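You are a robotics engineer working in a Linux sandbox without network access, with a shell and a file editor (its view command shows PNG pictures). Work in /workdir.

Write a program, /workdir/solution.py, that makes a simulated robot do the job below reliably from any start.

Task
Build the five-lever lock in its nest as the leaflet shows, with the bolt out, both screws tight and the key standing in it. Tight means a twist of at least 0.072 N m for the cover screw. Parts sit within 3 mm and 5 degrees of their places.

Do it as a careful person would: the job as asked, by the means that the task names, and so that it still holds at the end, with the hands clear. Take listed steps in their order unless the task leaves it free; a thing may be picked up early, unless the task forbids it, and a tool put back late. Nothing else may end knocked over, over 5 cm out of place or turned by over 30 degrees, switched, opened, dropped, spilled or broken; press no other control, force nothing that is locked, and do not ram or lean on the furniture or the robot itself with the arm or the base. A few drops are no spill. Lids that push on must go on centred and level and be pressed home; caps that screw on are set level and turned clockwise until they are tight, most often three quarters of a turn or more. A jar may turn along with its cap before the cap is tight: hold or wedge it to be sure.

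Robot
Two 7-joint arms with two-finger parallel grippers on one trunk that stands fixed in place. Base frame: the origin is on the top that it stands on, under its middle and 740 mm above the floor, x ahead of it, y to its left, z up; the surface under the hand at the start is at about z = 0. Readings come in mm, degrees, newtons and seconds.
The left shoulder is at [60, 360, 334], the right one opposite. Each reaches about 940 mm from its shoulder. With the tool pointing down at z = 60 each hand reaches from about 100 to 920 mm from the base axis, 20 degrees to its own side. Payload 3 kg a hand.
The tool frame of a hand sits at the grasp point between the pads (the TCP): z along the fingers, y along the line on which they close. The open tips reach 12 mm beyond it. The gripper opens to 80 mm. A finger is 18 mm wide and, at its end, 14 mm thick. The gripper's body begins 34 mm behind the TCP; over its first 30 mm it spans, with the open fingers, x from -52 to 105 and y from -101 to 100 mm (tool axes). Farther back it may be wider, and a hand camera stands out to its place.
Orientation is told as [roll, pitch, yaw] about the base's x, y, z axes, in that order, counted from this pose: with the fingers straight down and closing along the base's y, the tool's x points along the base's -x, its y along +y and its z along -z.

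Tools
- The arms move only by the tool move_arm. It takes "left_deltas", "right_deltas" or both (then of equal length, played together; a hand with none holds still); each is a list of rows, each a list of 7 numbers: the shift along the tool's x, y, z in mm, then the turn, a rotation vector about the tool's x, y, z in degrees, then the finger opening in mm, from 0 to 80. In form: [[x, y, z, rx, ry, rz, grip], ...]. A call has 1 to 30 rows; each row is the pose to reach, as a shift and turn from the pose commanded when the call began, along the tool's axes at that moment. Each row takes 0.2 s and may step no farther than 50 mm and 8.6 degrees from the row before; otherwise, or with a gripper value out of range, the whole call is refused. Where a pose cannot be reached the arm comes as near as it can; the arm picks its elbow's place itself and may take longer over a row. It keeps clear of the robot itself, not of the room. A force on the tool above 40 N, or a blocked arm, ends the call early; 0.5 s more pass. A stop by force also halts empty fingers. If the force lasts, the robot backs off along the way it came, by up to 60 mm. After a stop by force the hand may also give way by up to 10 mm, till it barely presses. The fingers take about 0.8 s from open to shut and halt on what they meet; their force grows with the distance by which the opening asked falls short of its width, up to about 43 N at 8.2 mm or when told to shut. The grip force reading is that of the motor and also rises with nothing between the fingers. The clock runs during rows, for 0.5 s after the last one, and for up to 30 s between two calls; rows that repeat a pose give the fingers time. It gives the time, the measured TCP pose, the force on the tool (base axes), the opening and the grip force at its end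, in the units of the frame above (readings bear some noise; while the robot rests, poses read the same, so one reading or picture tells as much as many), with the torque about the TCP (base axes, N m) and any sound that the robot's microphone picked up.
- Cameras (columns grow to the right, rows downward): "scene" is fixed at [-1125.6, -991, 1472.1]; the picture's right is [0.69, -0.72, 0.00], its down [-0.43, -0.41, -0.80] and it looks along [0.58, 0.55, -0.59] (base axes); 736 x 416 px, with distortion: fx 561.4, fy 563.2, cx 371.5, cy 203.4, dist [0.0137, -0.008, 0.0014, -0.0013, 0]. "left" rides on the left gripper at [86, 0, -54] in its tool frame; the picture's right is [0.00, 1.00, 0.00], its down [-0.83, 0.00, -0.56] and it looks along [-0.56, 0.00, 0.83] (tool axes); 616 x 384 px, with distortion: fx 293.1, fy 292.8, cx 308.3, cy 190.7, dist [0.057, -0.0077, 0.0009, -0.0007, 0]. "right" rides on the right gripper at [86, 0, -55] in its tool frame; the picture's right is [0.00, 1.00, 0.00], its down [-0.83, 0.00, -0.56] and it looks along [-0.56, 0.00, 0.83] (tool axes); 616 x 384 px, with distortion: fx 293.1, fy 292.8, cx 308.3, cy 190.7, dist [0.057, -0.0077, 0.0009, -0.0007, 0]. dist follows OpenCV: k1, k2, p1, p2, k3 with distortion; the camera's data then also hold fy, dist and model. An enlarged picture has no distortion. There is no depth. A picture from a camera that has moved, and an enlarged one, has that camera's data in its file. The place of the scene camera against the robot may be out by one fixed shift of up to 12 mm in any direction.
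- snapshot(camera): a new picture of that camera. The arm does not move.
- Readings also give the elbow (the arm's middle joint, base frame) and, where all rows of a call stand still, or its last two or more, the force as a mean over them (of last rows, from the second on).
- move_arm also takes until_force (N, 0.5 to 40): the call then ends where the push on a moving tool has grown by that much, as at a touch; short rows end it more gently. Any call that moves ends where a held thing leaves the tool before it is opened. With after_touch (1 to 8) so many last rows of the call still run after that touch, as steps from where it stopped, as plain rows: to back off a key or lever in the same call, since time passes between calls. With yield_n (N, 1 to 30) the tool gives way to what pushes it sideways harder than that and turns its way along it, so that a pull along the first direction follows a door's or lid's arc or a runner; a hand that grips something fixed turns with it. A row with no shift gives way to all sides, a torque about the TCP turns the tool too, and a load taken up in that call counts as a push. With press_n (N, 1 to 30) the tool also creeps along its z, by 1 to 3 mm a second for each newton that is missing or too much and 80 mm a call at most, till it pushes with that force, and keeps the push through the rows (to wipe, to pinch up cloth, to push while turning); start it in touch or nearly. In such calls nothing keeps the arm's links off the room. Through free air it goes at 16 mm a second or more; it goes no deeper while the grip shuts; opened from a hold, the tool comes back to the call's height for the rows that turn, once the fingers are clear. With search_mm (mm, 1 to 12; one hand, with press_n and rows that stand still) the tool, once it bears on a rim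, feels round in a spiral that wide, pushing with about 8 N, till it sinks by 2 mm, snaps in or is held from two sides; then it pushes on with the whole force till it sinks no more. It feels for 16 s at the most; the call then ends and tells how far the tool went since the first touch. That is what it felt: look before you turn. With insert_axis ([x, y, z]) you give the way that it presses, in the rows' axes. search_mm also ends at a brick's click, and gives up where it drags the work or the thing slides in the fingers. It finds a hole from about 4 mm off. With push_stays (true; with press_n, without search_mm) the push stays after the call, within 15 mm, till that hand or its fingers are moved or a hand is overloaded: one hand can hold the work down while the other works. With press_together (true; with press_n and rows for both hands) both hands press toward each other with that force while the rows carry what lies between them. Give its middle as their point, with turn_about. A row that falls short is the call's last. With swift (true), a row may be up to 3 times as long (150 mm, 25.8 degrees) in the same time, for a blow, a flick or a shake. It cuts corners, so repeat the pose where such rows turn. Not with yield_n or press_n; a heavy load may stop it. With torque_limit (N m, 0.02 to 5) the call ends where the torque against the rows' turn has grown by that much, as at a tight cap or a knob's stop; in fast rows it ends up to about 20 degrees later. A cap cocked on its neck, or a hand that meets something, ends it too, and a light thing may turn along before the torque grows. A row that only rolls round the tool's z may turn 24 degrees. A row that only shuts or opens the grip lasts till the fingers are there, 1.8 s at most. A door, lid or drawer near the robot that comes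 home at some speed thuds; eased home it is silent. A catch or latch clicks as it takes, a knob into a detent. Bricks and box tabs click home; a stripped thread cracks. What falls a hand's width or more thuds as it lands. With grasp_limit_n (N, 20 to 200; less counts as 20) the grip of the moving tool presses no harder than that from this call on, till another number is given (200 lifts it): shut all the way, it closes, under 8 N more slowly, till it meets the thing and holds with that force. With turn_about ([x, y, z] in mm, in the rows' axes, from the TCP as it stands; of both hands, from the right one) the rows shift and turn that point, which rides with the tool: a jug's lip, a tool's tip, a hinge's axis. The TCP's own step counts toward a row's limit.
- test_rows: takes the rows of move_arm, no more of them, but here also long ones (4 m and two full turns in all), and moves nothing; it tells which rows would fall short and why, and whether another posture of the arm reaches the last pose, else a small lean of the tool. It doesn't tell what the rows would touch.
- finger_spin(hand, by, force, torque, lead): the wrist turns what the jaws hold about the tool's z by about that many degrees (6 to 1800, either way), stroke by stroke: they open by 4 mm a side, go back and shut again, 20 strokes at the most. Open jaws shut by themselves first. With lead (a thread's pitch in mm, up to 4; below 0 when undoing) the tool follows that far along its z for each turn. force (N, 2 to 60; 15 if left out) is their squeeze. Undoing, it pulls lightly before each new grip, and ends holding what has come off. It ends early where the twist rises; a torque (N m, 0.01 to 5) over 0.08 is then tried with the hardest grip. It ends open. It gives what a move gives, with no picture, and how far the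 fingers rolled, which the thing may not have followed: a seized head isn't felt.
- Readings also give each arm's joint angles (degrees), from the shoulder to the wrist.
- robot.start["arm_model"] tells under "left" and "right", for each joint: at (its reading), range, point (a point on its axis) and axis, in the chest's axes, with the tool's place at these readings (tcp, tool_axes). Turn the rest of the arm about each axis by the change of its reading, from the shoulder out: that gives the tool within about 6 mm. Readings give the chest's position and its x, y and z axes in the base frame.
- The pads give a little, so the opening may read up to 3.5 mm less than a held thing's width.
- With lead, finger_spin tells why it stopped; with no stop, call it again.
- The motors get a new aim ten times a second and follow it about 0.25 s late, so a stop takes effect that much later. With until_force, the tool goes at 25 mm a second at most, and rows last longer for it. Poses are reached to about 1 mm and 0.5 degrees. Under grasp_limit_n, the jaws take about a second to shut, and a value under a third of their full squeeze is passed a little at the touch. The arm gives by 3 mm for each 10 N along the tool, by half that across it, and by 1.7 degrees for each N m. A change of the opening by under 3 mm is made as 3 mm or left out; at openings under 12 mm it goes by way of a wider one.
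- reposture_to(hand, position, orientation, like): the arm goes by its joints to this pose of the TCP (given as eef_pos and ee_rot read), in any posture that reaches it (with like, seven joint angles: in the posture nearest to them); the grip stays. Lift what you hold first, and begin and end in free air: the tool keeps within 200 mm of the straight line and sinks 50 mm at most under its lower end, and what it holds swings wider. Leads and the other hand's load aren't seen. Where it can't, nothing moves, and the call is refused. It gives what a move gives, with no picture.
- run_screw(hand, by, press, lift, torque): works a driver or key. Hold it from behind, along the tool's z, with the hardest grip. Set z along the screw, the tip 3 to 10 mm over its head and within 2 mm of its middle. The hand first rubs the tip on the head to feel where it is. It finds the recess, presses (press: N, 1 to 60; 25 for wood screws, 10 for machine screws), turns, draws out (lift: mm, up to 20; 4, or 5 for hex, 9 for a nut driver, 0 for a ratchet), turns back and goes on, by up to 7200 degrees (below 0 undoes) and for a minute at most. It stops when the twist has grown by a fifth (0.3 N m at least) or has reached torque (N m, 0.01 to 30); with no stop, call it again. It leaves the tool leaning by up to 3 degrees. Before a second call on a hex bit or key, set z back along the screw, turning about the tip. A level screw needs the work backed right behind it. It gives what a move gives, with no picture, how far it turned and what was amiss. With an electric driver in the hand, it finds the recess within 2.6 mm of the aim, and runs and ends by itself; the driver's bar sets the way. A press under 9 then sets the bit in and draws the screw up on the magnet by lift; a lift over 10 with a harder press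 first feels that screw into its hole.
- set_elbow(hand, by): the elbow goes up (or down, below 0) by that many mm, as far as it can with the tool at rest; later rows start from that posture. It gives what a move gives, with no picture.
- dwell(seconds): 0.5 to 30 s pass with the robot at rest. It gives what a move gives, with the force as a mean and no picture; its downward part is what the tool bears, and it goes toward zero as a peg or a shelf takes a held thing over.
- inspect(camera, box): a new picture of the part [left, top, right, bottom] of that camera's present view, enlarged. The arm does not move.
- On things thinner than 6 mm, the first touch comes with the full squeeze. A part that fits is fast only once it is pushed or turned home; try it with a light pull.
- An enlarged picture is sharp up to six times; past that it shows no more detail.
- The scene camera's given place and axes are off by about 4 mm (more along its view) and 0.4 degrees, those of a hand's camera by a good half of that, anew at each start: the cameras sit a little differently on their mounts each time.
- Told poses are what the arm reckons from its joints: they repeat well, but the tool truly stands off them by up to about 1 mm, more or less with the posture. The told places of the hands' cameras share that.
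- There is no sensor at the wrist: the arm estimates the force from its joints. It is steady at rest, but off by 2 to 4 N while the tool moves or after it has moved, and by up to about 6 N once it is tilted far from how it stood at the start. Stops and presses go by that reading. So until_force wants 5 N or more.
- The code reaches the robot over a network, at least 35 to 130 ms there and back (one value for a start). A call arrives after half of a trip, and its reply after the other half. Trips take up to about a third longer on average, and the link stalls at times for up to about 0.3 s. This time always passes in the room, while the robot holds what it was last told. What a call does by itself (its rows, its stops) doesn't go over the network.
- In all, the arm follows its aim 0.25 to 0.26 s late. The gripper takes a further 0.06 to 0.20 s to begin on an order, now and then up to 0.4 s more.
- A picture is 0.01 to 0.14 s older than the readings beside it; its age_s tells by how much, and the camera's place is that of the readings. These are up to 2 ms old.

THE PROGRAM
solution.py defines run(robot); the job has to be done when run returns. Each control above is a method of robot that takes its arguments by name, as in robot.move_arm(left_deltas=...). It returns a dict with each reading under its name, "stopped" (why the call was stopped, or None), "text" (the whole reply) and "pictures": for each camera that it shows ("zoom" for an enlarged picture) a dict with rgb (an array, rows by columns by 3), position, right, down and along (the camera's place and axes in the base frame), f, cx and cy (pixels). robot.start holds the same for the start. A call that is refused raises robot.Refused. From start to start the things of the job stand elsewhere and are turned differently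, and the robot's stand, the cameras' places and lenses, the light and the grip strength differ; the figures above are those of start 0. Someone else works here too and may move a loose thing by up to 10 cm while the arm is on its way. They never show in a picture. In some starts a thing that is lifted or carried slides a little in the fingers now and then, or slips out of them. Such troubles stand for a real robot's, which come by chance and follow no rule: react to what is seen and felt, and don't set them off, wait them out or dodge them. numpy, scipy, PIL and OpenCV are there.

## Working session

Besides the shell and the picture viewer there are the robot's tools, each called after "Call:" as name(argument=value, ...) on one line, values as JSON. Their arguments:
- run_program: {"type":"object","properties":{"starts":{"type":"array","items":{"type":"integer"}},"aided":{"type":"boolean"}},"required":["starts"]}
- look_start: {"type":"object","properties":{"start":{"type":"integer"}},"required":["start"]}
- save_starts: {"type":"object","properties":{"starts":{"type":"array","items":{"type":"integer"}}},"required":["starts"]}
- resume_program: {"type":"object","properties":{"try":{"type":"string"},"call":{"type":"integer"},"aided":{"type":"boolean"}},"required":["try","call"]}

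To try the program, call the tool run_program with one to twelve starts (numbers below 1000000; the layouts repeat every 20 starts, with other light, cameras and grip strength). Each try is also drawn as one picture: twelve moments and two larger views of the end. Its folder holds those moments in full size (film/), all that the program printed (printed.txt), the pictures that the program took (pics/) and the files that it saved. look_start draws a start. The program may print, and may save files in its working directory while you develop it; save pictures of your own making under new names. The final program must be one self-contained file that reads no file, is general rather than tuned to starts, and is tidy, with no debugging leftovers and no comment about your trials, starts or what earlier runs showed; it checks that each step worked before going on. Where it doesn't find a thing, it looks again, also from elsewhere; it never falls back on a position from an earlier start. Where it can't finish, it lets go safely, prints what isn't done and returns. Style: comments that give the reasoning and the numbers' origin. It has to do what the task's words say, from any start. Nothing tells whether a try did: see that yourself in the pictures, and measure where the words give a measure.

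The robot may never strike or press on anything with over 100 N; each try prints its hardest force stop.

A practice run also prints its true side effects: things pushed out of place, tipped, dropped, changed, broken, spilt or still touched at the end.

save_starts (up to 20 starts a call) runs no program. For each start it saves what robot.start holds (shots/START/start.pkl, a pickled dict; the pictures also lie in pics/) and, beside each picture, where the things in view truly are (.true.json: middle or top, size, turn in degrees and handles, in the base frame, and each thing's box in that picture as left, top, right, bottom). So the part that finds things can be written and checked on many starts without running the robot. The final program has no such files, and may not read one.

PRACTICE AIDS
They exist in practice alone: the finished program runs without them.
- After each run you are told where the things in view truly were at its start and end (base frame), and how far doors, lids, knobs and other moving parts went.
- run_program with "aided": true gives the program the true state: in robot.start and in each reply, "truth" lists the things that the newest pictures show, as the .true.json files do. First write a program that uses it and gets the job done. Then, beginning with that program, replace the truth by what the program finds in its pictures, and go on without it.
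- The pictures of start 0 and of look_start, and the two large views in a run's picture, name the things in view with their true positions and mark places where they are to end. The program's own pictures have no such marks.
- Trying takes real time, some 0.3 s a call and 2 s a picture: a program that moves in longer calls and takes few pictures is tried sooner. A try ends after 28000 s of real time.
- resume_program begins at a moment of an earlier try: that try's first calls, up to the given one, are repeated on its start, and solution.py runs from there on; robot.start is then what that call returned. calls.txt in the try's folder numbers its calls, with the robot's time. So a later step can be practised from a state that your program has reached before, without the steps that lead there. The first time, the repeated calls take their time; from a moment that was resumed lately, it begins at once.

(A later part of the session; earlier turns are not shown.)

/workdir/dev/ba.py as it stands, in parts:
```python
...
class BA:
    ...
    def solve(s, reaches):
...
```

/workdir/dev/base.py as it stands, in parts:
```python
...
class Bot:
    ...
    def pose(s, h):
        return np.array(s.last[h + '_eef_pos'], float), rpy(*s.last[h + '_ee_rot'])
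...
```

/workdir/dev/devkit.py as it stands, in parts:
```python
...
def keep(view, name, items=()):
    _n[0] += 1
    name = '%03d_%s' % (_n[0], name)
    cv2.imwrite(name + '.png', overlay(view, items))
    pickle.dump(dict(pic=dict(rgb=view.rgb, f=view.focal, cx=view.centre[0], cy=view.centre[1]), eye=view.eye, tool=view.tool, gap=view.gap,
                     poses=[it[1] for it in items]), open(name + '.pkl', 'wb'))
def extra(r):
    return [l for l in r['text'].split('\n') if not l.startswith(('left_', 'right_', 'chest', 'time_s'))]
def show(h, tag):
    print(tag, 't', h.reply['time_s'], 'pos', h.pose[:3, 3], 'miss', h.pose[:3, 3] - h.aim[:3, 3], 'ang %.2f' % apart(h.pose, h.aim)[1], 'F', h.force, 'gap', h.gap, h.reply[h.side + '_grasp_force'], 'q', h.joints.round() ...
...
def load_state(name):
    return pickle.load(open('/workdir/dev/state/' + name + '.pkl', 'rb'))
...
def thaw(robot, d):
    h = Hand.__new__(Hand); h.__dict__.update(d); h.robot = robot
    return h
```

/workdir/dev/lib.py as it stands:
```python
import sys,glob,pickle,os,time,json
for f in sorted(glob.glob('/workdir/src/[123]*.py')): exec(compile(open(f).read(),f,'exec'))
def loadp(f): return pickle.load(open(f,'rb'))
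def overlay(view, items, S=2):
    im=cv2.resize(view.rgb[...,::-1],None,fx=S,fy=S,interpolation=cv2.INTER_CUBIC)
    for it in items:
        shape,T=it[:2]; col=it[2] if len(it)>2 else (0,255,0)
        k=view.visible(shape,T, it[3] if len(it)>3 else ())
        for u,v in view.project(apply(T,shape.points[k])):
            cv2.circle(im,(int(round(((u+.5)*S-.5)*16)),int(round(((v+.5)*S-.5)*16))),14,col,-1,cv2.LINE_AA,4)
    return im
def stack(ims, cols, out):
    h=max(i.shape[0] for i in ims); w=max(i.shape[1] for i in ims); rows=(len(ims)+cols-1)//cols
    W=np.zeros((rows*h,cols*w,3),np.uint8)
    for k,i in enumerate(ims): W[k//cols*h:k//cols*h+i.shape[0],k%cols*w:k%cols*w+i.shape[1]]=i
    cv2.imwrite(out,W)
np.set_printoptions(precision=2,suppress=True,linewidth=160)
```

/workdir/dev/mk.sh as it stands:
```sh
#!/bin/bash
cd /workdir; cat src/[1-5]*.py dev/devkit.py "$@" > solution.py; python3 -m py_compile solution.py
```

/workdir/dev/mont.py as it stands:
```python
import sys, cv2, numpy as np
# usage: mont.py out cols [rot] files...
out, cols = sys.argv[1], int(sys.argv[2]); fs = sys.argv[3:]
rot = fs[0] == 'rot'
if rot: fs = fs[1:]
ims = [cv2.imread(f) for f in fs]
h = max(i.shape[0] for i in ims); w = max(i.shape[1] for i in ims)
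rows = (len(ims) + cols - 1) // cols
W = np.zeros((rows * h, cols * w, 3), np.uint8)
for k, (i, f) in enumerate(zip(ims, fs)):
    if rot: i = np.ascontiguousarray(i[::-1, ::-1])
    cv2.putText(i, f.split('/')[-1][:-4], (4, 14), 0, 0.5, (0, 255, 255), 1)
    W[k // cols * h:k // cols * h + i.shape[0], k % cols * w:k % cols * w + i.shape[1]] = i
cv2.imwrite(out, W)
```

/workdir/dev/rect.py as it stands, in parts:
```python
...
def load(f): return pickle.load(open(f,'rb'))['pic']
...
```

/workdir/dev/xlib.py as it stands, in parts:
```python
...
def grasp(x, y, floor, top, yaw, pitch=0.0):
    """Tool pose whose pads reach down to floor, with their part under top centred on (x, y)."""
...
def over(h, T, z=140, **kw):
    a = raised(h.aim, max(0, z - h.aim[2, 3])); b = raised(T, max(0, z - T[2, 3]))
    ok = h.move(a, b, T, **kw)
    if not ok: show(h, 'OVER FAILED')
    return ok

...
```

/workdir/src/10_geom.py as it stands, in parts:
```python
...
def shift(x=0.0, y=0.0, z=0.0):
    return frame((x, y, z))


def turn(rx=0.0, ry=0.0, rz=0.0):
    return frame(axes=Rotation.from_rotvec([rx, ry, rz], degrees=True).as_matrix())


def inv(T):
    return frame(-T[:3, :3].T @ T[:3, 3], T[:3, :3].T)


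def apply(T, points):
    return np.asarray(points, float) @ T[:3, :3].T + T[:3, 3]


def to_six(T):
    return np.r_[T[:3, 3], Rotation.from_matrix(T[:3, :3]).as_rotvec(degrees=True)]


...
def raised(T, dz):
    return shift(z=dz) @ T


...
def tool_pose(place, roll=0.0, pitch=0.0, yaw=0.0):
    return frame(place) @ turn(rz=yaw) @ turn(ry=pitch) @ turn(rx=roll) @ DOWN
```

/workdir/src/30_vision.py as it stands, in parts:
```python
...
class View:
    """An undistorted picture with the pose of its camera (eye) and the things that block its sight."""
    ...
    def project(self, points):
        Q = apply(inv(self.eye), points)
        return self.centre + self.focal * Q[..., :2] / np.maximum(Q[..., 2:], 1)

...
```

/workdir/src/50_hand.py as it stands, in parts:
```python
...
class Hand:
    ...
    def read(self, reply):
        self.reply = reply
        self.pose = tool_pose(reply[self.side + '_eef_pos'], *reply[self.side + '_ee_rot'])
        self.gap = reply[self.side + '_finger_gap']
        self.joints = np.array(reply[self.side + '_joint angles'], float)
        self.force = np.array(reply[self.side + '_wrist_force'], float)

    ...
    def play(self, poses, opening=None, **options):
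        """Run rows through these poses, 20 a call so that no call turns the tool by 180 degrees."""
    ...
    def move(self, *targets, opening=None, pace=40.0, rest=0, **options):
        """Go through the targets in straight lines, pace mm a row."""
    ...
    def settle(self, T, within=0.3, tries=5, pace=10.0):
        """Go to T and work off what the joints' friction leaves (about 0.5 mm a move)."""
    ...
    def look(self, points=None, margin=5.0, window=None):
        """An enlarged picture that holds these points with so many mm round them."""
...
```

View /tmp/a.png

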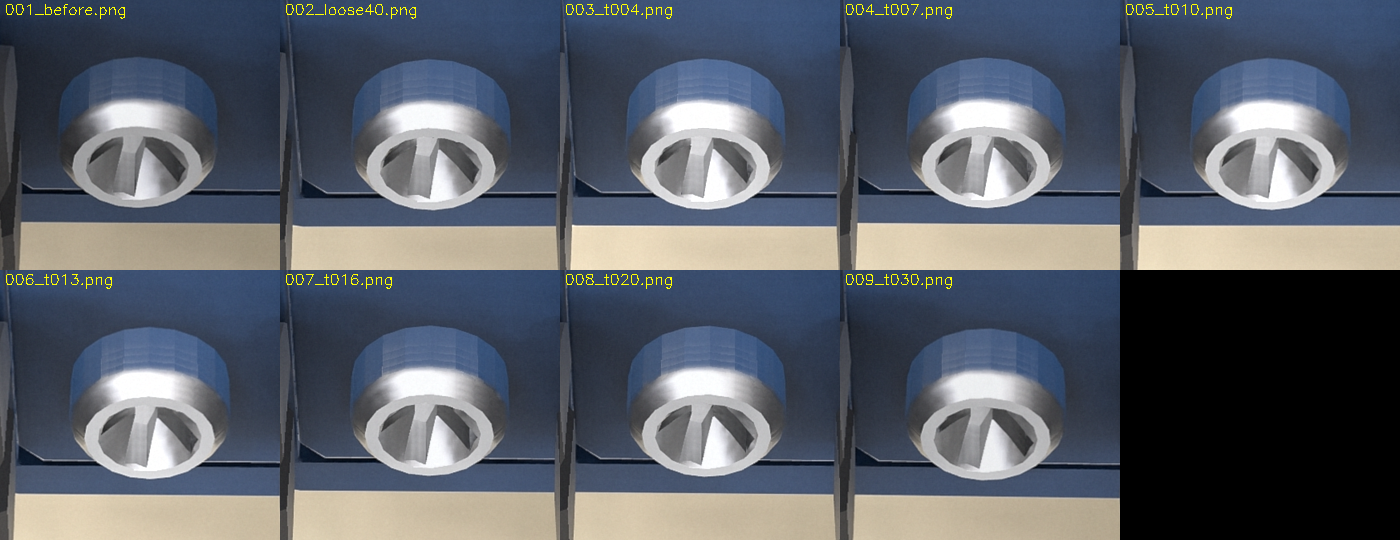

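```bash
cd /workdir; export OPENBLAS_NUM_THREADS=1
python3 - <<'E'
import json,glob
for s in range(20):
    seen={}
    for f in glob.glob(f'shots/{s}/pics/*.true.json'):
        for t in json.load(open(f))['things']: seen[t['name']]=t
    print(s,[(n,t['centre'][:2],t['yaw']) for n,t in seen.items() if 'driver' in n or 'leaflet' in n], seen.get('lock case',{}).get('centre'))
E
cat > dev/e6.py <<'E'

def run(robot):
    st = load_state('stand3'); R = thaw(robot, st['R']); L = thaw(robot, st['L']); case = st['case']; cover = st['cover']
    R.read(robot.dwell(seconds=0.5)); R.aim = R.pose
    hole = apply(case, (47, 31, 32.4))
    R.move(tool_pose(hole + (0, 0, 25)), opening=16)
    R.settle(tool_pose((*hole[:2], 45.4)), within=0.4); show(R, 'at')
    A = R.aim
    for t in (0.05, 0.07, 0.08, 0.1, 0.12, 0.14, 0.17, 0.2, 0.3):
        R.move(A, opening=16); t0 = R.reply['time_s']
        R.read(robot.finger_spin(hand='right', by=150, force=60, torque=t, lead=0.1)); R.aim = R.pose; R.opening = R.gap
        print(t, 'dt %.1f' % (R.reply['time_s'] - t0), R.pose[2, 3], extra(R.reply))
    R.move(A, opening=16); keep(R.look([hole + (0, 0, 3)], 10), 'spun')
    for grip in (False, True):
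        lim = 0.12; out = []
        for i in range(14):
            R.move(A, opening=16)
            if grip: R.grip(0)
            R.play([A @ turn(rz=a) for a in np.linspace(0, 60, 9)[1:]], torque_limit=lim)
            s = bool(R.reply['stopped']); out.append((round(lim, 2), int(s)))
            lim += 0.02 if s else -0.02; lim = max(lim, 0.02)
            if grip: R.grip(16)
        print(grip, out)
    R.move(raised(A, 80))
    R.move(tool_pose((560, -90, 90), pitch=10))
    keep(R.look([(577, -100, 5)], 25), 'driver')
E
dev/mk.sh dev/xlib.py dev/e6.py
```

```text
0 [('leaflet', [475.0, 389.0], -94.0), ('yellow screwdriver', [362.0, -107.0], -83.0)] [253.0, 98.0, 20.0]
1 [('leaflet', [552.0, 240.0], -91.0), ('yellow screwdriver', [446.0, -92.0], -91.0)] [303.0, 98.0, 20.0]
2 [('leaflet', [581.0, 299.0], -98.0), ('yellow screwdriver', [483.0, -166.0], -53.0)] [303.0, 48.0, 20.0]
3 [('leaflet', [536.0, 337.0], -87.0), ('yellow screwdriver', [577.0, -5.0], -90.0)] [303.0, 98.0, 20.0]
4 [('leaflet', [607.0, 198.0], -85.0), ('yellow screwdriver', [448.0, -125.0], -89.0)] [303.0, 48.0, 20.0]
5 [('leaflet', [594.0, 219.0], -87.0), ('yellow screwdriver', [558.0, -124.0], -103.0)] [303.0, -2.0, 20.0]
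6 [('leaflet', [606.0, 210.0], -85.0), ('yellow screwdriver', [466.0, -147.0], -93.0)] [303.0, 48.0, 20.0]
7 [('leaflet', [604.0, 352.0], -83.0), ('yellow screwdriver', [514.0, 9.0], -71.0)] [303.0, 148.0, 20.0]
8 [('yellow screwdriver', [531.0, -87.0], -78.0), ('leaflet', [522.0, 310.0], -75.0)] [303.0, 98.0, 20.0]
9 [('leaflet', [581.0, 359.0], -90.0), ('yellow screwdriver', [515.0, 3.0], -77.0)] [303.0, 148.0, 20.0]
10 [('leaflet', [533.0, 289.0], -85.0), ('yellow screwdriver', [470.0, -127.0], -114.0)] [303.0, -2.0, 20.0]
11 [('leaflet', [489.0, 193.0], -83.0), ('yellow screwdriver', [456.0, -150.0], -99.0)] [303.0, 48.0, 20.0]
12 [('leaflet', [545.0, 307.0], -76.0), ('yellow screwdriver', [481.0, -116.0], -84.0)] [303.0, 98.0, 20.0]
13 [('yellow screwdriver', [544.0, -65.0], -66.0), ('leaflet', [509.0, 328.0], -88.0)] [303.0, 98.0, 20.0]
14 [('leaflet', [597.0, 225.0], -85.0), ('yellow screwdriver', [527.0, -146.0], -99.0)] [303.0, 48.0, 20.0]
15 [('leaflet', [599.0, 327.0], -97.0), ('yellow screwdriver', [528.0, -34.0], -88.0)] None
16 [('leaflet', [576.0, 303.0], -106.0), ('yellow screwdriver', [511.0, -82.0], -69.0)] [303.0, 48.0, 20.0]
17 [('leaflet', [594.0, 120.0], -98.0), ('yellow screwdriver', [461.0, -238.0], -97.0)] None
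18 [('leaflet', [546.0, 275.0], -76.0), ('yellow screwdriver', [508.0, -106.0], -82.0)] [303.0, 48.0, 20.0]
19 [('leaflet', [563.0, 204.0], -86.0), ('yellow screwdriver', [510.0, -170.0], -98.0)] [303.0, 48.0, 20.0]
```

Call:
resume_program(try="017_start3", call=109)

```text
start 3: the program ran to its end; ended at 691 s after 113 calls; force stops 0; side effects: none; picture: runs/020_start3/film.png
truly, at the start (base frame, mm): deadbolt middle [382.0, -194.0, 9.0], turned -128.0 degrees; red-dot lever middle [310.0, 298.0, 13.0], turned 2.0 degrees; green-dot lever middle [310.0, 468.0, 13.0], turned -3.0 degrees; white-dot lever middle [310.0, 241.0, 13.0], turned 1.0 degrees; blue-dot lever middle [310.0, 413.0, 13.0], turned -1.0 degrees; black-dot lever middle [310.0, 354.0, 13.0], turned 3.0 degrees; keyhole curtain middle [323.0, -31.0, 9.0], turned -118.0 degrees; lock cover middle [172.0, -69.0, 7.0], turned -131.0 degrees; lever key middle [266.0, -273.0, 41.0], turned -90.0 degrees; cover screw middle [205.0, 99.0, 4.0], turned -148.0 degrees; cover screw middle [292.0, -64.0, 4.0], turned 162.0 degrees; leaflet middle [536.0, 337.0, 133.0], turned -87.0 degrees; yellow screwdriver middle [577.0, -5.0, 15.0], turned -90.0 degrees; stock carton middle [650.0, -340.0, 45.0], turned -95.0 degrees; lock case middle [303.0, 98.0, 20.0], turned -90.0 degrees
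truly, at the end (base frame, mm): deadbolt middle [382.0, -194.0, 9.0], turned -128.0 degrees; red-dot lever middle [310.0, 298.0, 13.0], turned 2.0 degrees; green-dot lever middle [310.0, 468.0, 13.0], turned -3.0 degrees; white-dot lever middle [310.0, 241.0, 13.0], turned 1.0 degrees; blue-dot lever middle [310.0, 413.0, 13.0], turned -1.0 degrees; black-dot lever middle [310.0, 354.0, 13.0], turned 3.0 degrees; keyhole curtain middle [323.0, -31.0, 9.0], turned -118.0 degrees; lock cover middle [303.0, 98.0, 37.0], turned -90.0 degrees; lever key middle [266.0, -273.0, 41.0], turned -90.0 degrees; cover screw middle [205.0, 99.0, 4.0], turned -148.0 degrees; cover screw middle [334.0, 51.0, 28.0], turned 150.0 degrees; yellow screwdriver middle [577.0, -5.0, 15.0], turned -90.0 degrees; leaflet middle [536.0, 337.0, 133.0], turned -87.0 degrees; stock carton middle [650.0, -340.0, 45.0], turned -95.0 degrees; lock case middle [303.0, 98.0, 20.0], turned -90.0 degrees
at t 365.9 pos [333.5  50.7  45.3] miss [-0.62  0.1  -0.24] ang 0.22 F [-0.8  0.1 -0.5] gap 15.7 0.1 q [ 52  24   3 137  -5  19  60] None ["right joints allow a turn about the tool's z of: [100.0, -310.0]"]
0.05 dt 11.7 45.1 ['fingers rolled: 2.0', 'strokes: 2', 'stopped: the twist at the wrist rose to the torque asked for']
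0.07 dt 32.0 45.3 ['fingers rolled: 62.0', 'strokes: 4', 'stopped: the twist at the wrist rose to the torque asked for']
0.08 dt 12.5 45.3 ['fingers rolled: 2.0', 'strokes: 2', 'stopped: the twist at the wrist rose to the torque asked for']
0.1 dt 26.6 45.8 ['fingers rolled: 105.0', 'strokes: 3', 'stopped: the twist at the wrist rose to the torque asked for']
0.12 dt 17.4 45.7 ['fingers rolled: 150.0', 'strokes: 2']
0.14 dt 18.0 45.8 ['fingers rolled: 150.0', 'strokes: 2']
0.17 dt 16.7 45.9 ['fingers rolled: 150.0', 'strokes: 2']
0.2 dt 16.4 46.5 ['fingers rolled: 150.0', 'strokes: 2']
0.3 dt 15.9 46.0 ['fingers rolled: 150.0', 'strokes: 2']
False [(0.12, 1), (0.14, 0), (0.12, 1), (0.14, 0), (0.12, 0), (0.1, 1), (0.12, 0), (0.1, 0), (0.08, 1), (0.1, 1), (0.12, 1), (0.14, 0), (0.12, 0), (0.1, 1)]
True [(0.12, 1), (0.14, 1), (0.16, 1), (0.18, 0), (0.16, 1), (0.18, 0), (0.16, 0), (0.14, 0), (0.12, 0), (0.1, 1), (0.12, 1), (0.14, 1), (0.16, 0), (0.14, 0)]
```

```bash
cd /workdir; python3 dev/mont.py /tmp/a.png 2 runs/020_start3/00[1-7]*.png
```

```text
(no output)
```

View /tmp/a.png

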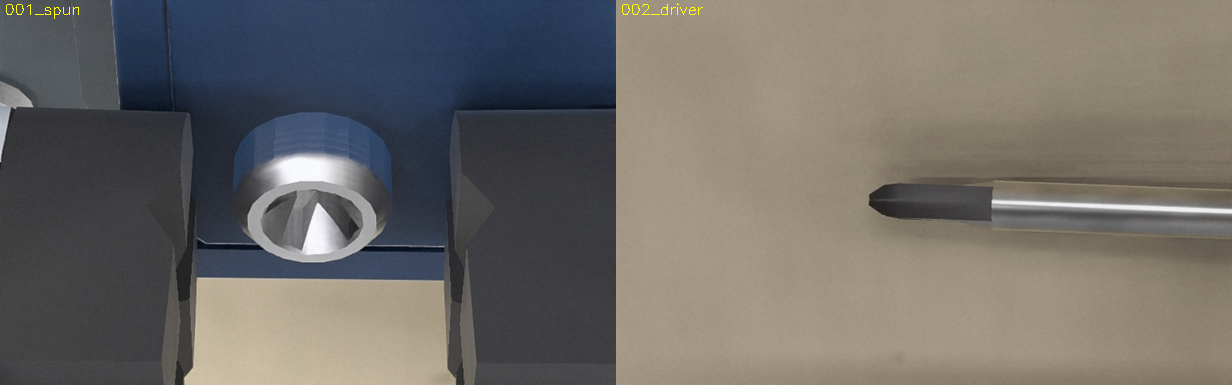

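```bash
cd /workdir; export OPENBLAS_NUM_THREADS=1
cat > dev/e6.py <<'E'

def run(robot):
    st = load_state('stand3'); R = thaw(robot, st['R']); L = thaw(robot, st['L']); case = st['case']; cover = st['cover']
    R.read(robot.dwell(seconds=0.5)); R.aim = R.pose
    hole = apply(case, (47, 31, 32.4))
    def tz(n=6):
        v = []
        for i in range(n):
            R.read(robot.dwell(seconds=0.5)); v.append(R.reply['right_ft_torque'][2])
        return np.array(v)
    R.move(tool_pose(hole + (0, 0, 25)), opening=16)
    R.settle(tool_pose((*hole[:2], 45.4)), within=0.4); show(R, 'at')
    A = R.aim
    print('rest', tz(10)); R.read(robot.dwell(seconds=10)); print('long', R.reply['right_ft_torque']); R.read(robot.dwell(seconds=10)); print('long', R.reply['right_ft_torque'])
    R.grip(0, grasp_limit_n=200); show(R, 'grip')
    for a in (20, 0, 20, 0):
        R.move(A @ turn(rz=a)); t = R.reply['right_ft_torque'][2]; v = tz(); print(a, t, v, v.mean())
    print('pull on head')
    for dz in (0.7, 1.4, 2.1, 2.8, 3.5):
        R.move(raised(A, dz)); print(dz, R.pose[2, 3], R.force, R.gap, R.reply['right_grasp_force'])
    R.move(raised(A, 30), opening=30)
    G = case @ shift(z=30) @ grasp(1, -23, 3.6, 14.3, 90)
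    R.move(raised(G, 25)); R.settle(G, within=0.5); A = R.aim
    R.grip(0); show(R, 'boss')
    for a in (1, 2, 3, 0, -1, -2, -3, 0):
        R.move(A @ turn(rz=a)); t = R.reply['right_ft_torque'][2]; v = tz(4); print(a, '%.1f' % to_six(inv(A) @ R.pose)[5], t, v, v.mean())
    print('push along')
    for dx in (1, 2, 3, 4, 5, 6, 7):
        R.move(shift(x=dx) @ A); print(dx, R.pose[:3, 3] - A[:3, 3], R.force, R.gap)
    R.grip(30); R.move(raised(R.aim, 30))
E
dev/mk.sh dev/xlib.py dev/e6.py
```

```text
(no output)
```

Call:
resume_program(try="017_start3", call=109)

```text
start 3: the program ran to its end; ended at 488 s after 109 calls; force stops 0; side effects: none; picture: runs/021_start3/film.png
truly, at the start (base frame, mm): deadbolt middle [382.0, -194.0, 9.0], turned -128.0 degrees; red-dot lever middle [310.0, 298.0, 13.0], turned 2.0 degrees; green-dot lever middle [310.0, 468.0, 13.0], turned -3.0 degrees; white-dot lever middle [310.0, 241.0, 13.0], turned 1.0 degrees; blue-dot lever middle [310.0, 413.0, 13.0], turned -1.0 degrees; black-dot lever middle [310.0, 354.0, 13.0], turned 3.0 degrees; keyhole curtain middle [323.0, -31.0, 9.0], turned -118.0 degrees; lock cover middle [172.0, -69.0, 7.0], turned -131.0 degrees; lever key middle [266.0, -273.0, 41.0], turned -90.0 degrees; cover screw middle [205.0, 99.0, 4.0], turned -148.0 degrees; cover screw middle [292.0, -64.0, 4.0], turned 162.0 degrees; leaflet middle [536.0, 337.0, 133.0], turned -87.0 degrees; yellow screwdriver middle [577.0, -5.0, 15.0], turned -90.0 degrees; stock carton middle [650.0, -340.0, 45.0], turned -95.0 degrees; lock case middle [303.0, 98.0, 20.0], turned -90.0 degrees
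truly, at the end (base frame, mm): red-dot lever middle [310.0, 298.0, 13.0], turned 2.0 degrees; green-dot lever middle [310.0, 468.0, 13.0], turned -3.0 degrees; white-dot lever middle [310.0, 241.0, 13.0], turned 1.0 degrees; blue-dot lever middle [310.0, 413.0, 13.0], turned -1.0 degrees; black-dot lever middle [310.0, 354.0, 13.0], turned 3.0 degrees; keyhole curtain middle [323.0, -31.0, 9.0], turned -118.0 degrees; lock cover middle [304.0, 98.0, 37.0], turned -90.0 degrees; cover screw middle [205.0, 99.0, 4.0], turned -148.0 degrees; cover screw middle [334.0, 51.0, 28.0], turned 162.0 degrees; lock case middle [303.0, 98.0, 20.0], turned -90.0 degrees; leaflet middle [536.0, 337.0, 133.0], turned -87.0 degrees; yellow screwdriver middle [577.0, -5.0, 15.0], turned -90.0 degrees
at t 367.4 pos [334.3  50.6  45.1] miss [-0.16  0.03 -0.37] ang 0.24 F [-2.4  0.   1. ] gap 15.7 0.1 q [ 52  24   3 137  -5  19  60] None ["right joints allow a turn about the tool's z of: [100.0, -310.0]"]
rest [-0.1  -0.1  -0.1  -0.1  -0.1  -0.1  -0.1  -0.09 -0.09 -0.09]
long [0.1, -0.3, -0.09]
long [0.09, -0.28, -0.1]
grip t 400.4 pos [334.1  50.5  45.5] miss [-0.36 -0.07  0.03] ang 0.24 F [-2.  -0.3  2.1] gap 7.4 28.8 q [ 52  24   3 137  -5  19  60] None ["right joints allow a turn about the tool's z of: [100.0, -310.0]"]
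20 -0.04 [-0.12 -0.1  -0.11 -0.1  -0.1  -0.1 ] -0.105
0 0.14 [0.13 0.13 0.14 0.13 0.15 0.14] 0.1366666666666667
20 0.1 [0.05 0.04 0.05 0.06 0.06 0.06] 0.05333333333333334
0 -0.09 [-0.06 -0.06 -0.06 -0.06 -0.08 -0.08] -0.06666666666666667
pull on head
0.7 45.8 [-3.1 -0.2  1.1] 7.4 29.2
1.4 45.8 [-1.6  1.3 -2.9] 7.4 28.6
2.1 45.8 [-1.9  0.4 -2.6] 7.4 29.2
2.8 47.2 [-1.5  1.1 -4.2] 7.4 28.9
3.5 47.8 [-1.5  0.7 -3.8] 7.4 28.7
boss t 440.3 pos [280.2  97.   46.1] miss [-0.58  0.12  0.12] ang 0.31 F [-2.4 -0.9  1.5] gap 16.7 29.4 q [ 59  25   4 134  -6  20  69] None ["right joints allow a turn about the tool's z of: [90.0, -320.0]"]
1 0.6 0.15 [0.15 0.15 0.16 0.12] 0.145
2 1.7 0.25 [0.26 0.22 0.21 0.21] 0.22499999999999998
3 2.4 0.32 [0.31 0.31 0.33 0.3 ] 0.3125
0 0.3 -0.1 [-0.09 -0.04 -0.03  0.  ] -0.04
-1 -0.6 -0.2 [-0.15 -0.06 -0.16 -0.11] -0.12
-2 -1.6 -0.35 [-0.31 -0.26 -0.28 -0.25] -0.275
-3 -2.6 -0.36 [-0.23 -0.3  -0.32 -0.18] -0.2575
0 0.1 0.09 [0.04 0.04 0.04 0.04] 0.04
push along
1 [-0.38  0.02  0.12] [-4.6 -0.7  1.5] 16.7
2 [ 0.02 -0.38  0.12] [-5.8  0.1  0.6] 16.7
3 [ 0.12 -0.28  0.12] [-8.9 -3.   2.1] 16.7
4 [ 0.12 -0.28  0.12] [-9.3 -0.1  1.2] 16.7
5 [ 0.22 -0.28  0.32] [-11.9  -1.6   2.2] 16.7
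6 [ 0.22 -0.28  0.32] [-14.3  -2.8   3. ] 16.7
7 [ 0.22 -0.28  0.32] [-16.9  -1.6   3.2] 16.7
```

```bash
cd /workdir; head -16 runs/021_start3/printed.txt | cut -c1-200
```

```text
at t 367.4 pos [334.3  50.6  45.1] miss [-0.16  0.03 -0.37] ang 0.24 F [-2.4  0.   1. ] gap 15.7 0.1 q [ 52  24   3 137  -5  19  60] None ["right joints allow a turn about the tool's z of: [100.0, -31
rest [-0.1  -0.1  -0.1  -0.1  -0.1  -0.1  -0.1  -0.09 -0.09 -0.09]
long [0.1, -0.3, -0.09]
long [0.09, -0.28, -0.1]
grip t 400.4 pos [334.1  50.5  45.5] miss [-0.36 -0.07  0.03] ang 0.24 F [-2.  -0.3  2.1] gap 7.4 28.8 q [ 52  24   3 137  -5  19  60] None ["right joints allow a turn about the tool's z of: [100.0, -
20 -0.04 [-0.12 -0.1  -0.11 -0.1  -0.1  -0.1 ] -0.105
0 0.14 [0.13 0.13 0.14 0.13 0.15 0.14] 0.1366666666666667
20 0.1 [0.05 0.04 0.05 0.06 0.06 0.06] 0.05333333333333334
0 -0.09 [-0.06 -0.06 -0.06 -0.06 -0.08 -0.08] -0.06666666666666667
pull on head
0.7 45.8 [-3.1 -0.2  1.1] 7.4 29.2
1.4 45.8 [-1.6  1.3 -2.9] 7.4 28.6
2.1 45.8 [-1.9  0.4 -2.6] 7.4 29.2
2.8 47.2 [-1.5  1.1 -4.2] 7.4 28.9
3.5 47.8 [-1.5  0.7 -3.8] 7.4 28.7
boss t 440.3 pos [280.2  97.   46.1] miss [-0.58  0.12  0.12] ang 0.31 F [-2.4 -0.9  1.5] gap 16.7 29.4 q [ 59  25   4 134  -6  20  69] None ["right joints allow a turn about the tool's z of: [90.0, -
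```

```bash
cd /workdir; export OPENBLAS_NUM_THREADS=1
cat > dev/e6.py <<'E'

def run(robot):
    st = load_state('stand3'); R = thaw(robot, st['R']); L = thaw(robot, st['L']); case = st['case']; cover = st['cover']
    R.read(robot.dwell(seconds=0.5)); R.aim = R.pose
    hole = apply(case, (47, 31, 32.4))
    R.move(tool_pose(hole + (0, 0, 25)), opening=16)
    R.settle(tool_pose((*hole[:2], 45.4)), within=0.4); show(R, 'at')
    A = R.aim
    def pic(name):
        R.move(A, opening=16); keep(R.look([hole + (0, 0, 3)], 10), name)
    pic('before')
    for name, step, kw in (('fast', 23.5, {}), ('swift', 25, dict(swift=True)), ('swifter', 70, dict(swift=True))):
        for rep in range(2):
            for i in range(3):
                R.move(A, opening=16); R.grip(0)
                t0 = R.reply['time_s']
                try: R.play([A @ turn(rz=a) for a in np.arange(step, 150, step)], **kw)
                except robot.Refused as e: print(e); break
                print(name, '%.1f' % (R.reply['time_s'] - t0), R.reply['right_ft_torque'][2], R.pose[2, 3], R.gap, [l for l in extra(R.reply) if 'allow' not in l])
                R.grip(16)
            pic(name)
    for grip in (False, True):
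        lim = 0.14; out = []
        for i in range(12):
            R.move(A, opening=16)
            if grip: R.grip(0)
            R.play([A @ turn(rz=a) for a in np.arange(23.5, 150, 23.5)], torque_limit=lim)
            s = bool(R.reply['stopped']); out.append((round(lim, 2), int(s)))
            lim += 0.02 if s else -0.02; lim = max(lim, 0.02)
            if grip: R.grip(16)
        print(grip, out)
    pic('end')
E
dev/mk.sh dev/xlib.py dev/e6.py
cat > dev/heads.py <<'E'
import cv2,glob,numpy as np,sys
ims=[]
for f in sorted(glob.glob(sys.argv[1]+'/0*.png')):
    i=cv2.imread(f)[60:330,170:450].copy(); cv2.putText(i,f.split('/')[-1],(4,14),0,.5,(0,255,255)); ims.append(i)
ims+=[0*ims[0]]*(-len(ims)%5)
cv2.imwrite('/tmp/a.png',np.vstack([np.hstack(ims[k:k+5]) for k in range(0,len(ims),5)]))
E
```

```text
(no output)
```

Call:
resume_program(try="017_start3", call=109)

```text
start 3: the program ran to its end; ended at 612 s after 150 calls; force stops 0; side effects: none; picture: runs/022_start3/film.png
truly, at the start (base frame, mm): deadbolt middle [382.0, -194.0, 9.0], turned -128.0 degrees; red-dot lever middle [310.0, 298.0, 13.0], turned 2.0 degrees; green-dot lever middle [310.0, 468.0, 13.0], turned -3.0 degrees; white-dot lever middle [310.0, 241.0, 13.0], turned 1.0 degrees; blue-dot lever middle [310.0, 413.0, 13.0], turned -1.0 degrees; black-dot lever middle [310.0, 354.0, 13.0], turned 3.0 degrees; keyhole curtain middle [323.0, -31.0, 9.0], turned -118.0 degrees; lock cover middle [172.0, -69.0, 7.0], turned -131.0 degrees; lever key middle [266.0, -273.0, 41.0], turned -90.0 degrees; cover screw middle [205.0, 99.0, 4.0], turned -148.0 degrees; cover screw middle [292.0, -64.0, 4.0], turned 162.0 degrees; leaflet middle [536.0, 337.0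, 133.0], turned -87.0 degrees; yellow screwdriver middle [577.0, -5.0, 15.0], turned -90.0 degrees; stock carton middle [650.0, -340.0, 45.0], turned -95.0 degrees; lock case middle [303.0, 98.0, 20.0], turned -90.0 degrees
truly, at the end (base frame, mm): deadbolt middle [382.0, -194.0, 9.0], turned -128.0 degrees; red-dot lever middle [310.0, 298.0, 13.0], turned 2.0 degrees; green-dot lever middle [310.0, 468.0, 13.0], turned -3.0 degrees; white-dot lever middle [310.0, 241.0, 13.0], turned 1.0 degrees; blue-dot lever middle [310.0, 413.0, 13.0], turned -1.0 degrees; black-dot lever middle [310.0, 354.0, 13.0], turned 3.0 degrees; keyhole curtain middle [323.0, -31.0, 9.0], turned -118.0 degrees; lock cover middle [303.0, 98.0, 37.0], turned -90.0 degrees; lever key middle [266.0, -273.0, 41.0], turned -90.0 degrees; cover screw middle [334.0, 51.0, 28.0], turned 153.0 degrees; lock case middle [303.0, 98.0, 20.0], turned -90.0 degrees; leaflet middle [536.0, 337.0, 133.0], turned -87.0 degrees; yellow screwdriver middle [577.0, -5.0, 15.0], turned -90.0 degrees
ight joints allow a turn about the tool's z of: [100.0, -310.0]"]
fast 1.9 -0.1 46.3 7.7 ["right hand out of reach, approached as far as the arm can: row 5 (row 5: the arm would meet the robot's body; short by 0.0 mm and 9.0 degrees)"]
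fast 1.6 -0.08 45.2 7.9 ["right hand out of reach, approached as far as the arm can: row 5 (row 5: the arm would meet the robot's body; short by 0.0 mm and 9.0 degrees)"]
fast 1.5 -0.13 45.3 7.9 ["right hand out of reach, approached as far as the arm can: row 5 (row 5: the arm would meet the robot's body; short by 0.0 mm and 9.0 degrees)"]
fast 1.5 -0.06 45.2 7.9 ["right hand out of reach, approached as far as the arm can: row 5 (row 5: the arm would meet the robot's body; short by 0.0 mm and 10.0 degrees)"]
fast 1.5 -0.05 45.9 7.7 ["right hand out of reach, approached as far as the arm can: row 5 (row 5: the arm would meet the robot's body; short by 0.0 mm and 10.0 degrees)"]
fast 1.6 -0.1 45.8 7.7 ["right hand out of reach, approached as far as the arm can: row 5 (row 5: the arm would meet the robot's body; short by 0.0 mm and 8.0 degrees)"]
swift 1.5 -0.02 45.1 7.9 ["right hand out of reach, approached as far as the arm can: row 5 (row 5: the arm would meet the robot's body; short by 0.0 mm and 16.0 degrees)"]
swift 1.6 0.05 45.1 7.9 ["right hand out of reach, approached as far as the arm can: row 5 (row 5: the arm would meet the robot's body; short by 0.0 mm and 16.0 degrees)"]
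swift 1.6 0.01 46.1 7.6 ["right hand out of reach, approached as far as the arm can: row 5 (row 5: the arm would meet the robot's body; short by 0.0 mm and 18.0 degrees)"]
swift 1.5 0.08 45.0 7.9 ["right hand out of reach, approached as far as the arm can: row 5 (row 5: the arm would meet the robot's body; short by 0.0 mm and 16.0 degrees)"]
swift 1.6 -0.06 46.2 7.7 ["right hand out of reach, approached as far as the arm can: row 5 (row 5: the arm would meet the robot's body; short by 0.0 mm and 16.0 degrees)"]
swift 1.5 0.01 45.3 7.7 ["right hand out of reach, approached as far as the arm can: row 5 (row 5: the arm would meet the robot's body; short by 0.0 mm and 17.0 degrees)"]
row 1 steps farther than a row can; nothing moved
row 1 steps farther than a row can; nothing moved
False [(0.14, 0), (0.12, 0), (0.1, 1), (0.12, 1), (0.14, 0), (0.12, 1), (0.14, 0), (0.12, 0), (0.1, 0), (0.08, 1), (0.1, 0), (0.08, 0)]
True [(0.14, 0), (0.12, 1), (0.14, 1), (0.16, 1), (0.18, 0), (0.16, 1), (0.18, 0), (0.16, 1), (0.18, 0), (0.16, 0), (0.14, 1), (0.16, 1)]
```

```bash
cd /workdir; python3 dev/heads.py runs/022_start3
```

```text
(no output)
```

View /tmp/a.png

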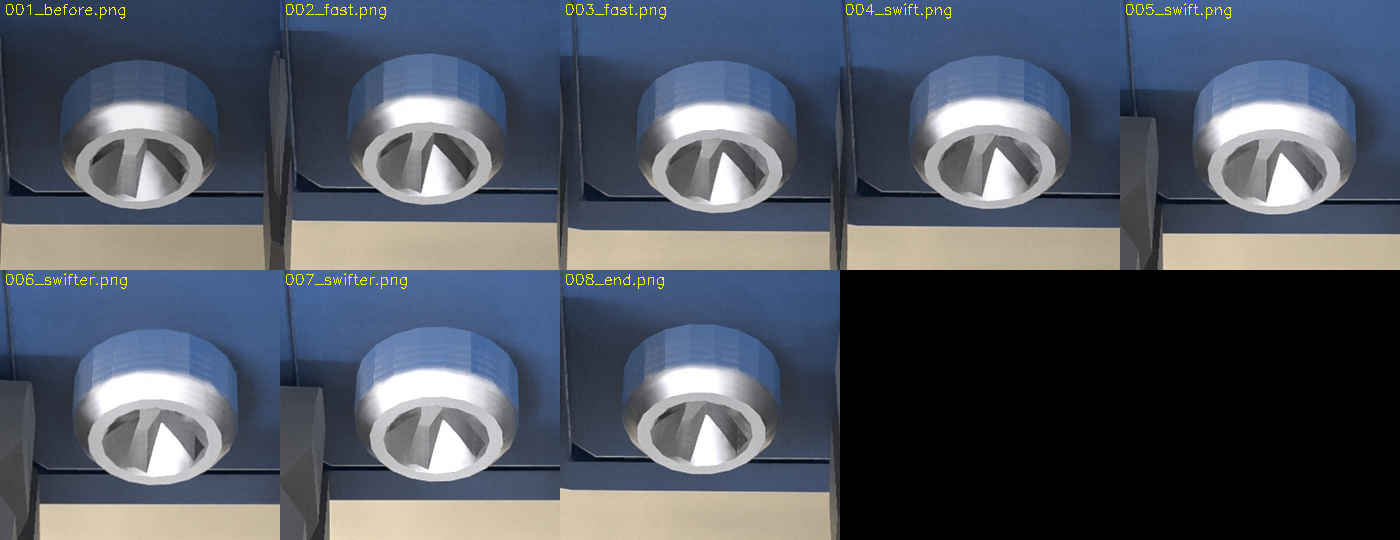

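```bash
cd /workdir; export OPENBLAS_NUM_THREADS=1
cat > dev/e6.py <<'E'

def run(robot):
    st = load_state('stand3'); R = thaw(robot, st['R']); L = thaw(robot, st['L']); case = st['case']; cover = st['cover']
    R.read(robot.dwell(seconds=0.5)); R.aim = R.pose
    R.move(raised(R.aim, 80), opening=80)
    for k, (p, pitch, yaw) in enumerate((((620, -5, 110), 20, 0), ((620, 50, 70), 20, 0), ((620, -80, 50), 20, 0), ((560, 50, 70), 0, 0), ((577, 130, 70), 0, -90), ((560, -100, 40), 0, 0))):
        over(R, tool_pose(p, pitch=pitch, yaw=yaw), z=110)
        pts = [[(577, -110, 5), (577, 100, 15)], [(560, -5, 15), (595, 100, 15)], [(577, -110, 3), (577, -75, 3)], [(560, -5, 15), (595, 100, 15)], [(560, 60, 0), (595, 100, 30)], [(577, -110, 3), (577, -85, 3)]][k]
        keep(R.look(pts, 8), 'driver')
E
dev/mk.sh dev/xlib.py dev/e6.py
```

```text
(no output)
```

Call:
resume_program(try="017_start3", call=109)

```text
start 3: the program ran to its end; ended at 377 s after 14 calls; force stops 0; side effects: none; picture: runs/023_start3/film.png
truly, at the start (base frame, mm): deadbolt middle [382.0, -194.0, 9.0], turned -128.0 degrees; red-dot lever middle [310.0, 298.0, 13.0], turned 2.0 degrees; green-dot lever middle [310.0, 468.0, 13.0], turned -3.0 degrees; white-dot lever middle [310.0, 241.0, 13.0], turned 1.0 degrees; blue-dot lever middle [310.0, 413.0, 13.0], turned -1.0 degrees; black-dot lever middle [310.0, 354.0, 13.0], turned 3.0 degrees; keyhole curtain middle [323.0, -31.0, 9.0], turned -118.0 degrees; lock cover middle [172.0, -69.0, 7.0], turned -131.0 degrees; lever key middle [266.0, -273.0, 41.0], turned -90.0 degrees; cover screw middle [205.0, 99.0, 4.0], turned -148.0 degrees; cover screw middle [292.0, -64.0, 4.0], turned 162.0 degrees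; leaflet middle [536.0, 337.0, 133.0], turned -87.0 degrees; yellow screwdriver middle [577.0, -5.0, 15.0], turned -90.0 degrees; stock carton middle [650.0, -340.0, 45.0], turned -95.0 degrees; lock case middle [303.0, 98.0, 20.0], turned -90.0 degrees
truly, at the end (base frame, mm): deadbolt middle [382.0, -194.0, 9.0], turned -128.0 degrees; red-dot lever middle [310.0, 298.0, 13.0], turned 2.0 degrees; green-dot lever middle [310.0, 468.0, 13.0], turned -3.0 degrees; white-dot lever middle [310.0, 241.0, 13.0], turned 1.0 degrees; blue-dot lever middle [310.0, 413.0, 13.0], turned -1.0 degrees; black-dot lever middle [310.0, 354.0, 13.0], turned 3.0 degrees; keyhole curtain middle [323.0, -31.0, 9.0], turned -118.0 degrees; lock cover middle [303.0, 97.0, 37.0], turned -90.0 degrees; lever key middle [266.0, -273.0, 41.0], turned -90.0 degrees; cover screw middle [205.0, 99.0, 4.0], turned -148.0 degrees; yellow screwdriver middle [577.0, -5.0, 15.0], turned -90.0 degrees; leaflet middle [556.0, 380.0, 133.0], turned -81.0 degrees; stock carton middle [650.0, -340.0, 45.0], turned -95.0 degrees; lock case middle [303.0, 98.0, 20.0], turned -90.0 degrees
OVER FAILED t 373.7 pos [575.3 122.9 110.1] miss [0. 0. 0.] ang 0.00 F [-3.1 -0.5 -1.2] gap 79.9 0.1 q [ 55  44 -14  88  12  50 119] None ['right hand out of reach, approached as far as the arm can: row 13 (row 13: the arm would meet the other arm; short by 7.0 mm and 8.0 degrees)', "right joints allow a turn about the tool's z of: [0.0, -360.0]"]
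```

```bash
cd /workdir; python3 dev/mont.py /tmp/a.png 2 runs/023_start3/00[1-7]*.png
```

```text
(no output)
```

View /tmp/a.png

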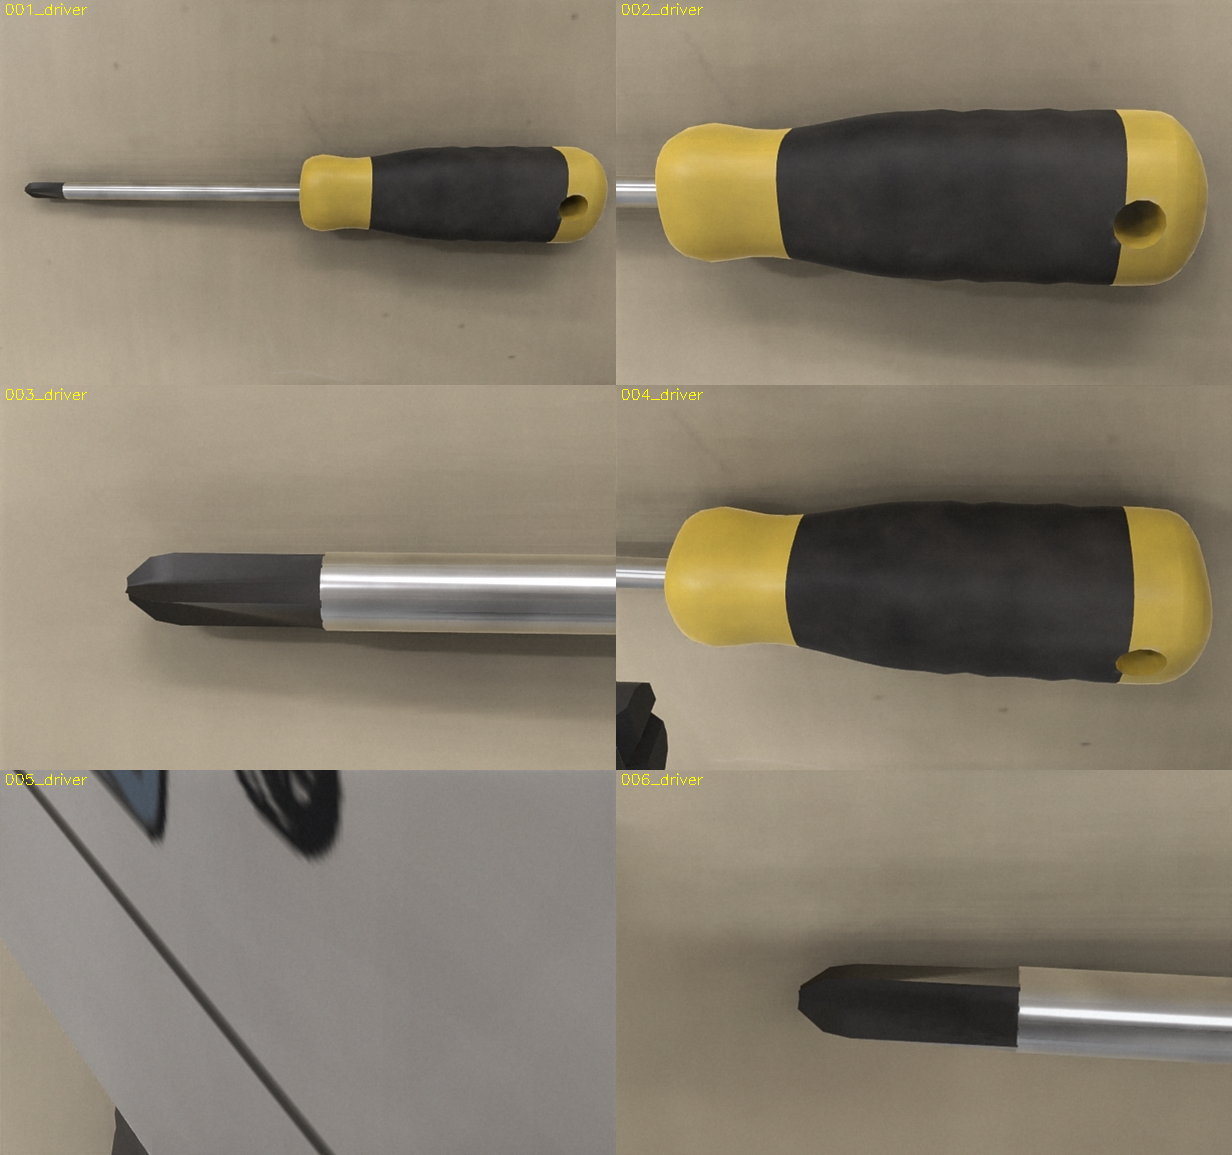

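```bash
cd /workdir; export OPENBLAS_NUM_THREADS=1; cat > dev/t6.py <<'E'
exec(open('/workdir/dev/lib.py').read())
V=[]
for k in (1,2,3,4,6):
    d=loadp(f'runs/023_start3/00{k}_driver.pkl'); V.append(View(d['pic'],d['eye']))
def ray(v,uv): 
    r=v.eye[:3,:3]@np.r_[(np.array(uv)-v.centre)/v.focal,1]; return v.eye[:3,3],r/np.linalg.norm(r)
def tri(obs):
    A=np.zeros((3,3));b=np.zeros(3)
    for v,uv in obs:
        o,r=ray(v,uv);M=np.eye(3)-np.outer(r,r);A+=M;b+=M@o
    p=np.linalg.solve(A,b); return p,[v.project(p)-uv for v,uv in obs]
print('tip',tri([(V[0],(25,190)),(V[2],(127,206)),(V[4],(183,231))]))
# silhouettes of the handle in two views -> axis and radii
from scipy.optimize import least_squares
obs=[]
for v in (V[0],V[1],V[3]):
    im=v.image; hsv=cv2.cvtColor(v.rgb,cv2.COLOR_RGB2HSV)
    m=((hsv[...,1]>125)&(hsv[...,2]>110)|(im[...,0]-im[...,2]<9)&(hsv[...,2]<100)).astype(np.uint8)
    m=cv2.morphologyEx(m,cv2.MORPH_CLOSE,np.ones((7,7))); m=cv2.morphologyEx(m,cv2.MORPH_OPEN,np.ones((21,21)))
    c=max(cv2.findContours(m,cv2.RETR_EXTERNAL,cv2.CHAIN_APPROX_NONE)[0],key=len)[::3,0].astype(float)
    obs.append((v,c))
tip=tri([(V[0],(25,190)),(V[2],(127,206)),(V[4],(183,231))])[0]
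def prof(x):
    out=[]
    a=np.array([x[0],1,x[1]]); a/=np.linalg.norm(a)
    for v,c in obs:
        o=v.eye[:3,3]; r=np.c_[(c-v.centre)/v.focal,np.ones(len(c))]@v.eye[:3,:3].T
        n=np.cross(r,a); n/=np.linalg.norm(n,axis=1)[:,None]
        d=n@(o-tip); m=np.cross(r,n); s=((o-tip)@m.T)/(m@a)
        out.append((s,d))
    return out
def res(x):
    e=[]
    for s,d in prof(x):
        for lo in range(110,190,10):
            k=(s>lo)&(s<lo+10); e.append(d[k&(d>0)].mean()+d[k&(d<0)].mean())
    return e
x=least_squares(res,[0,.06],diff_step=1e-2,x_scale=.01).x; print(x,np.degrees(np.arctan(x)),np.round(res(x),1))
for s,d in prof(x)[1:]:
    print(s.min(),s.max(),[(lo,round(np.abs(d[(s>lo-1)&(s<lo+1)]).mean(),1)) for lo in range(100,204,3) if ((s>lo-1)&(s<lo+1)).any()])
a=np.array([x[0],1,x[1]]); a/=np.linalg.norm(a)
v=V[2]
for name,v,uv in (('blade end',V[2],(322,170)),('blade end',V[2],(322,245)),('cone',V[2],(178,169)),('cone',V[2],(178,240)),('shaft',V[2],(600,170)),('shaft',V[2],(600,249)),('yb',V[1],(174,129)),('yb',V[1],(174,258)),('by',V[1],(500,110)),('by',V[1],(496,285)),('front',V[1],(41,183)),('end',V[1],(591,198))):
    o,r=ray(v,uv); n=np.cross(r,a); n/=np.linalg.norm(n); m=np.cross(r,n); print(name,(o-tip)@m/(m@a),n@(o-tip))
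E
python3 dev/t6.py 2>&1 | sed 's/np.float64//g'
```

```text
tip (array([ 576.98, -106.88,    6.03]), [array([-0.13,  0.25]), array([-0.6 , -0.83]), array([ 1.22, -0.54])])
[0.   0.05] [0.14 2.92] [ 0.   0.2  0.5  0.7  0.9  1.   1.   1.2 -1.3 -1.  -0.8 -0.7 -0.8 -0.8 -0.7 -0.5 -0.3 -0.2  0.1  0.2  0.3  0.5  0.5 -0.7]
99.03294627109753 206.5317014701991 [(100, (4.4)), (103, (10.6)), (106, (12.2)), (109, (13.0)), (112, (13.0)), (115, (12.8)), (118, (12.4)), (121, (12.1)), (124, (12.2)), (127, (12.4)), (130, (13.0)), (133, (13.6)), (136, (14.2)), (139, (14.7)), (142, (15.2)), (145, (15.6)), (148, (15.9)), (151, (15.9)), (154, (16.0)), (157, (16.0)), (160, (15.9)), (163, (16.2)), (166, (16.2)), (169, (16.2)), (172, (16.2)), (175, (16.4)), (178, (16.3)), (181, (16.0)), (184, (16.2)), (187, (16.2)), (190, (16.2)), (193, (16.2)), (196, (15.9)), (199, (15.0)), (202, (12.8))]
99.0426462046785 206.25665076836674 [(100, (3.7)), (103, (10.3)), (106, (12.4)), (109, (13.1)), (112, (13.2)), (115, (12.8)), (118, (12.4)), (121, (12.2)), (124, (12.3)), (127, (12.5)), (130, (13.2)), (133, (13.7)), (136, (14.3)), (139, (14.9)), (142, (15.4)), (145, (15.8)), (148, (16.0)), (151, (16.1)), (154, (16.3)), (157, (16.3)), (160, (16.2)), (163, (16.4)), (166, (16.4)), (169, (16.3)), (172, (16.5)), (175, (16.7)), (178, (16.5)), (181, (16.3)), (184, (16.6)), (187, (16.5)), (190, (13.7)), (193, (13.0)), (196, (13.3)), (199, (15.1)), (202, (12.8))]
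blade end 15.838295204602728 -2.9679841564162466
blade end 15.857647447719689 2.9948133534477877
cone 4.232333649146702 -2.9307947337729634
cone 4.197610062239592 2.7418874650390053
shaft 37.90928012970051 -3.1898909616405056
shaft 38.03581244328599 3.0291242730090406
yb 126.53594200486866 -13.114589794347442
yb 126.13620527349241 12.152247619554169
by 188.85345666268884 -16.94219593180795
by 189.32614530989875 16.388490723243276
front 99.10673686539496 -2.417557372323909
end 207.05721381015613 -0.6026893336063411
```

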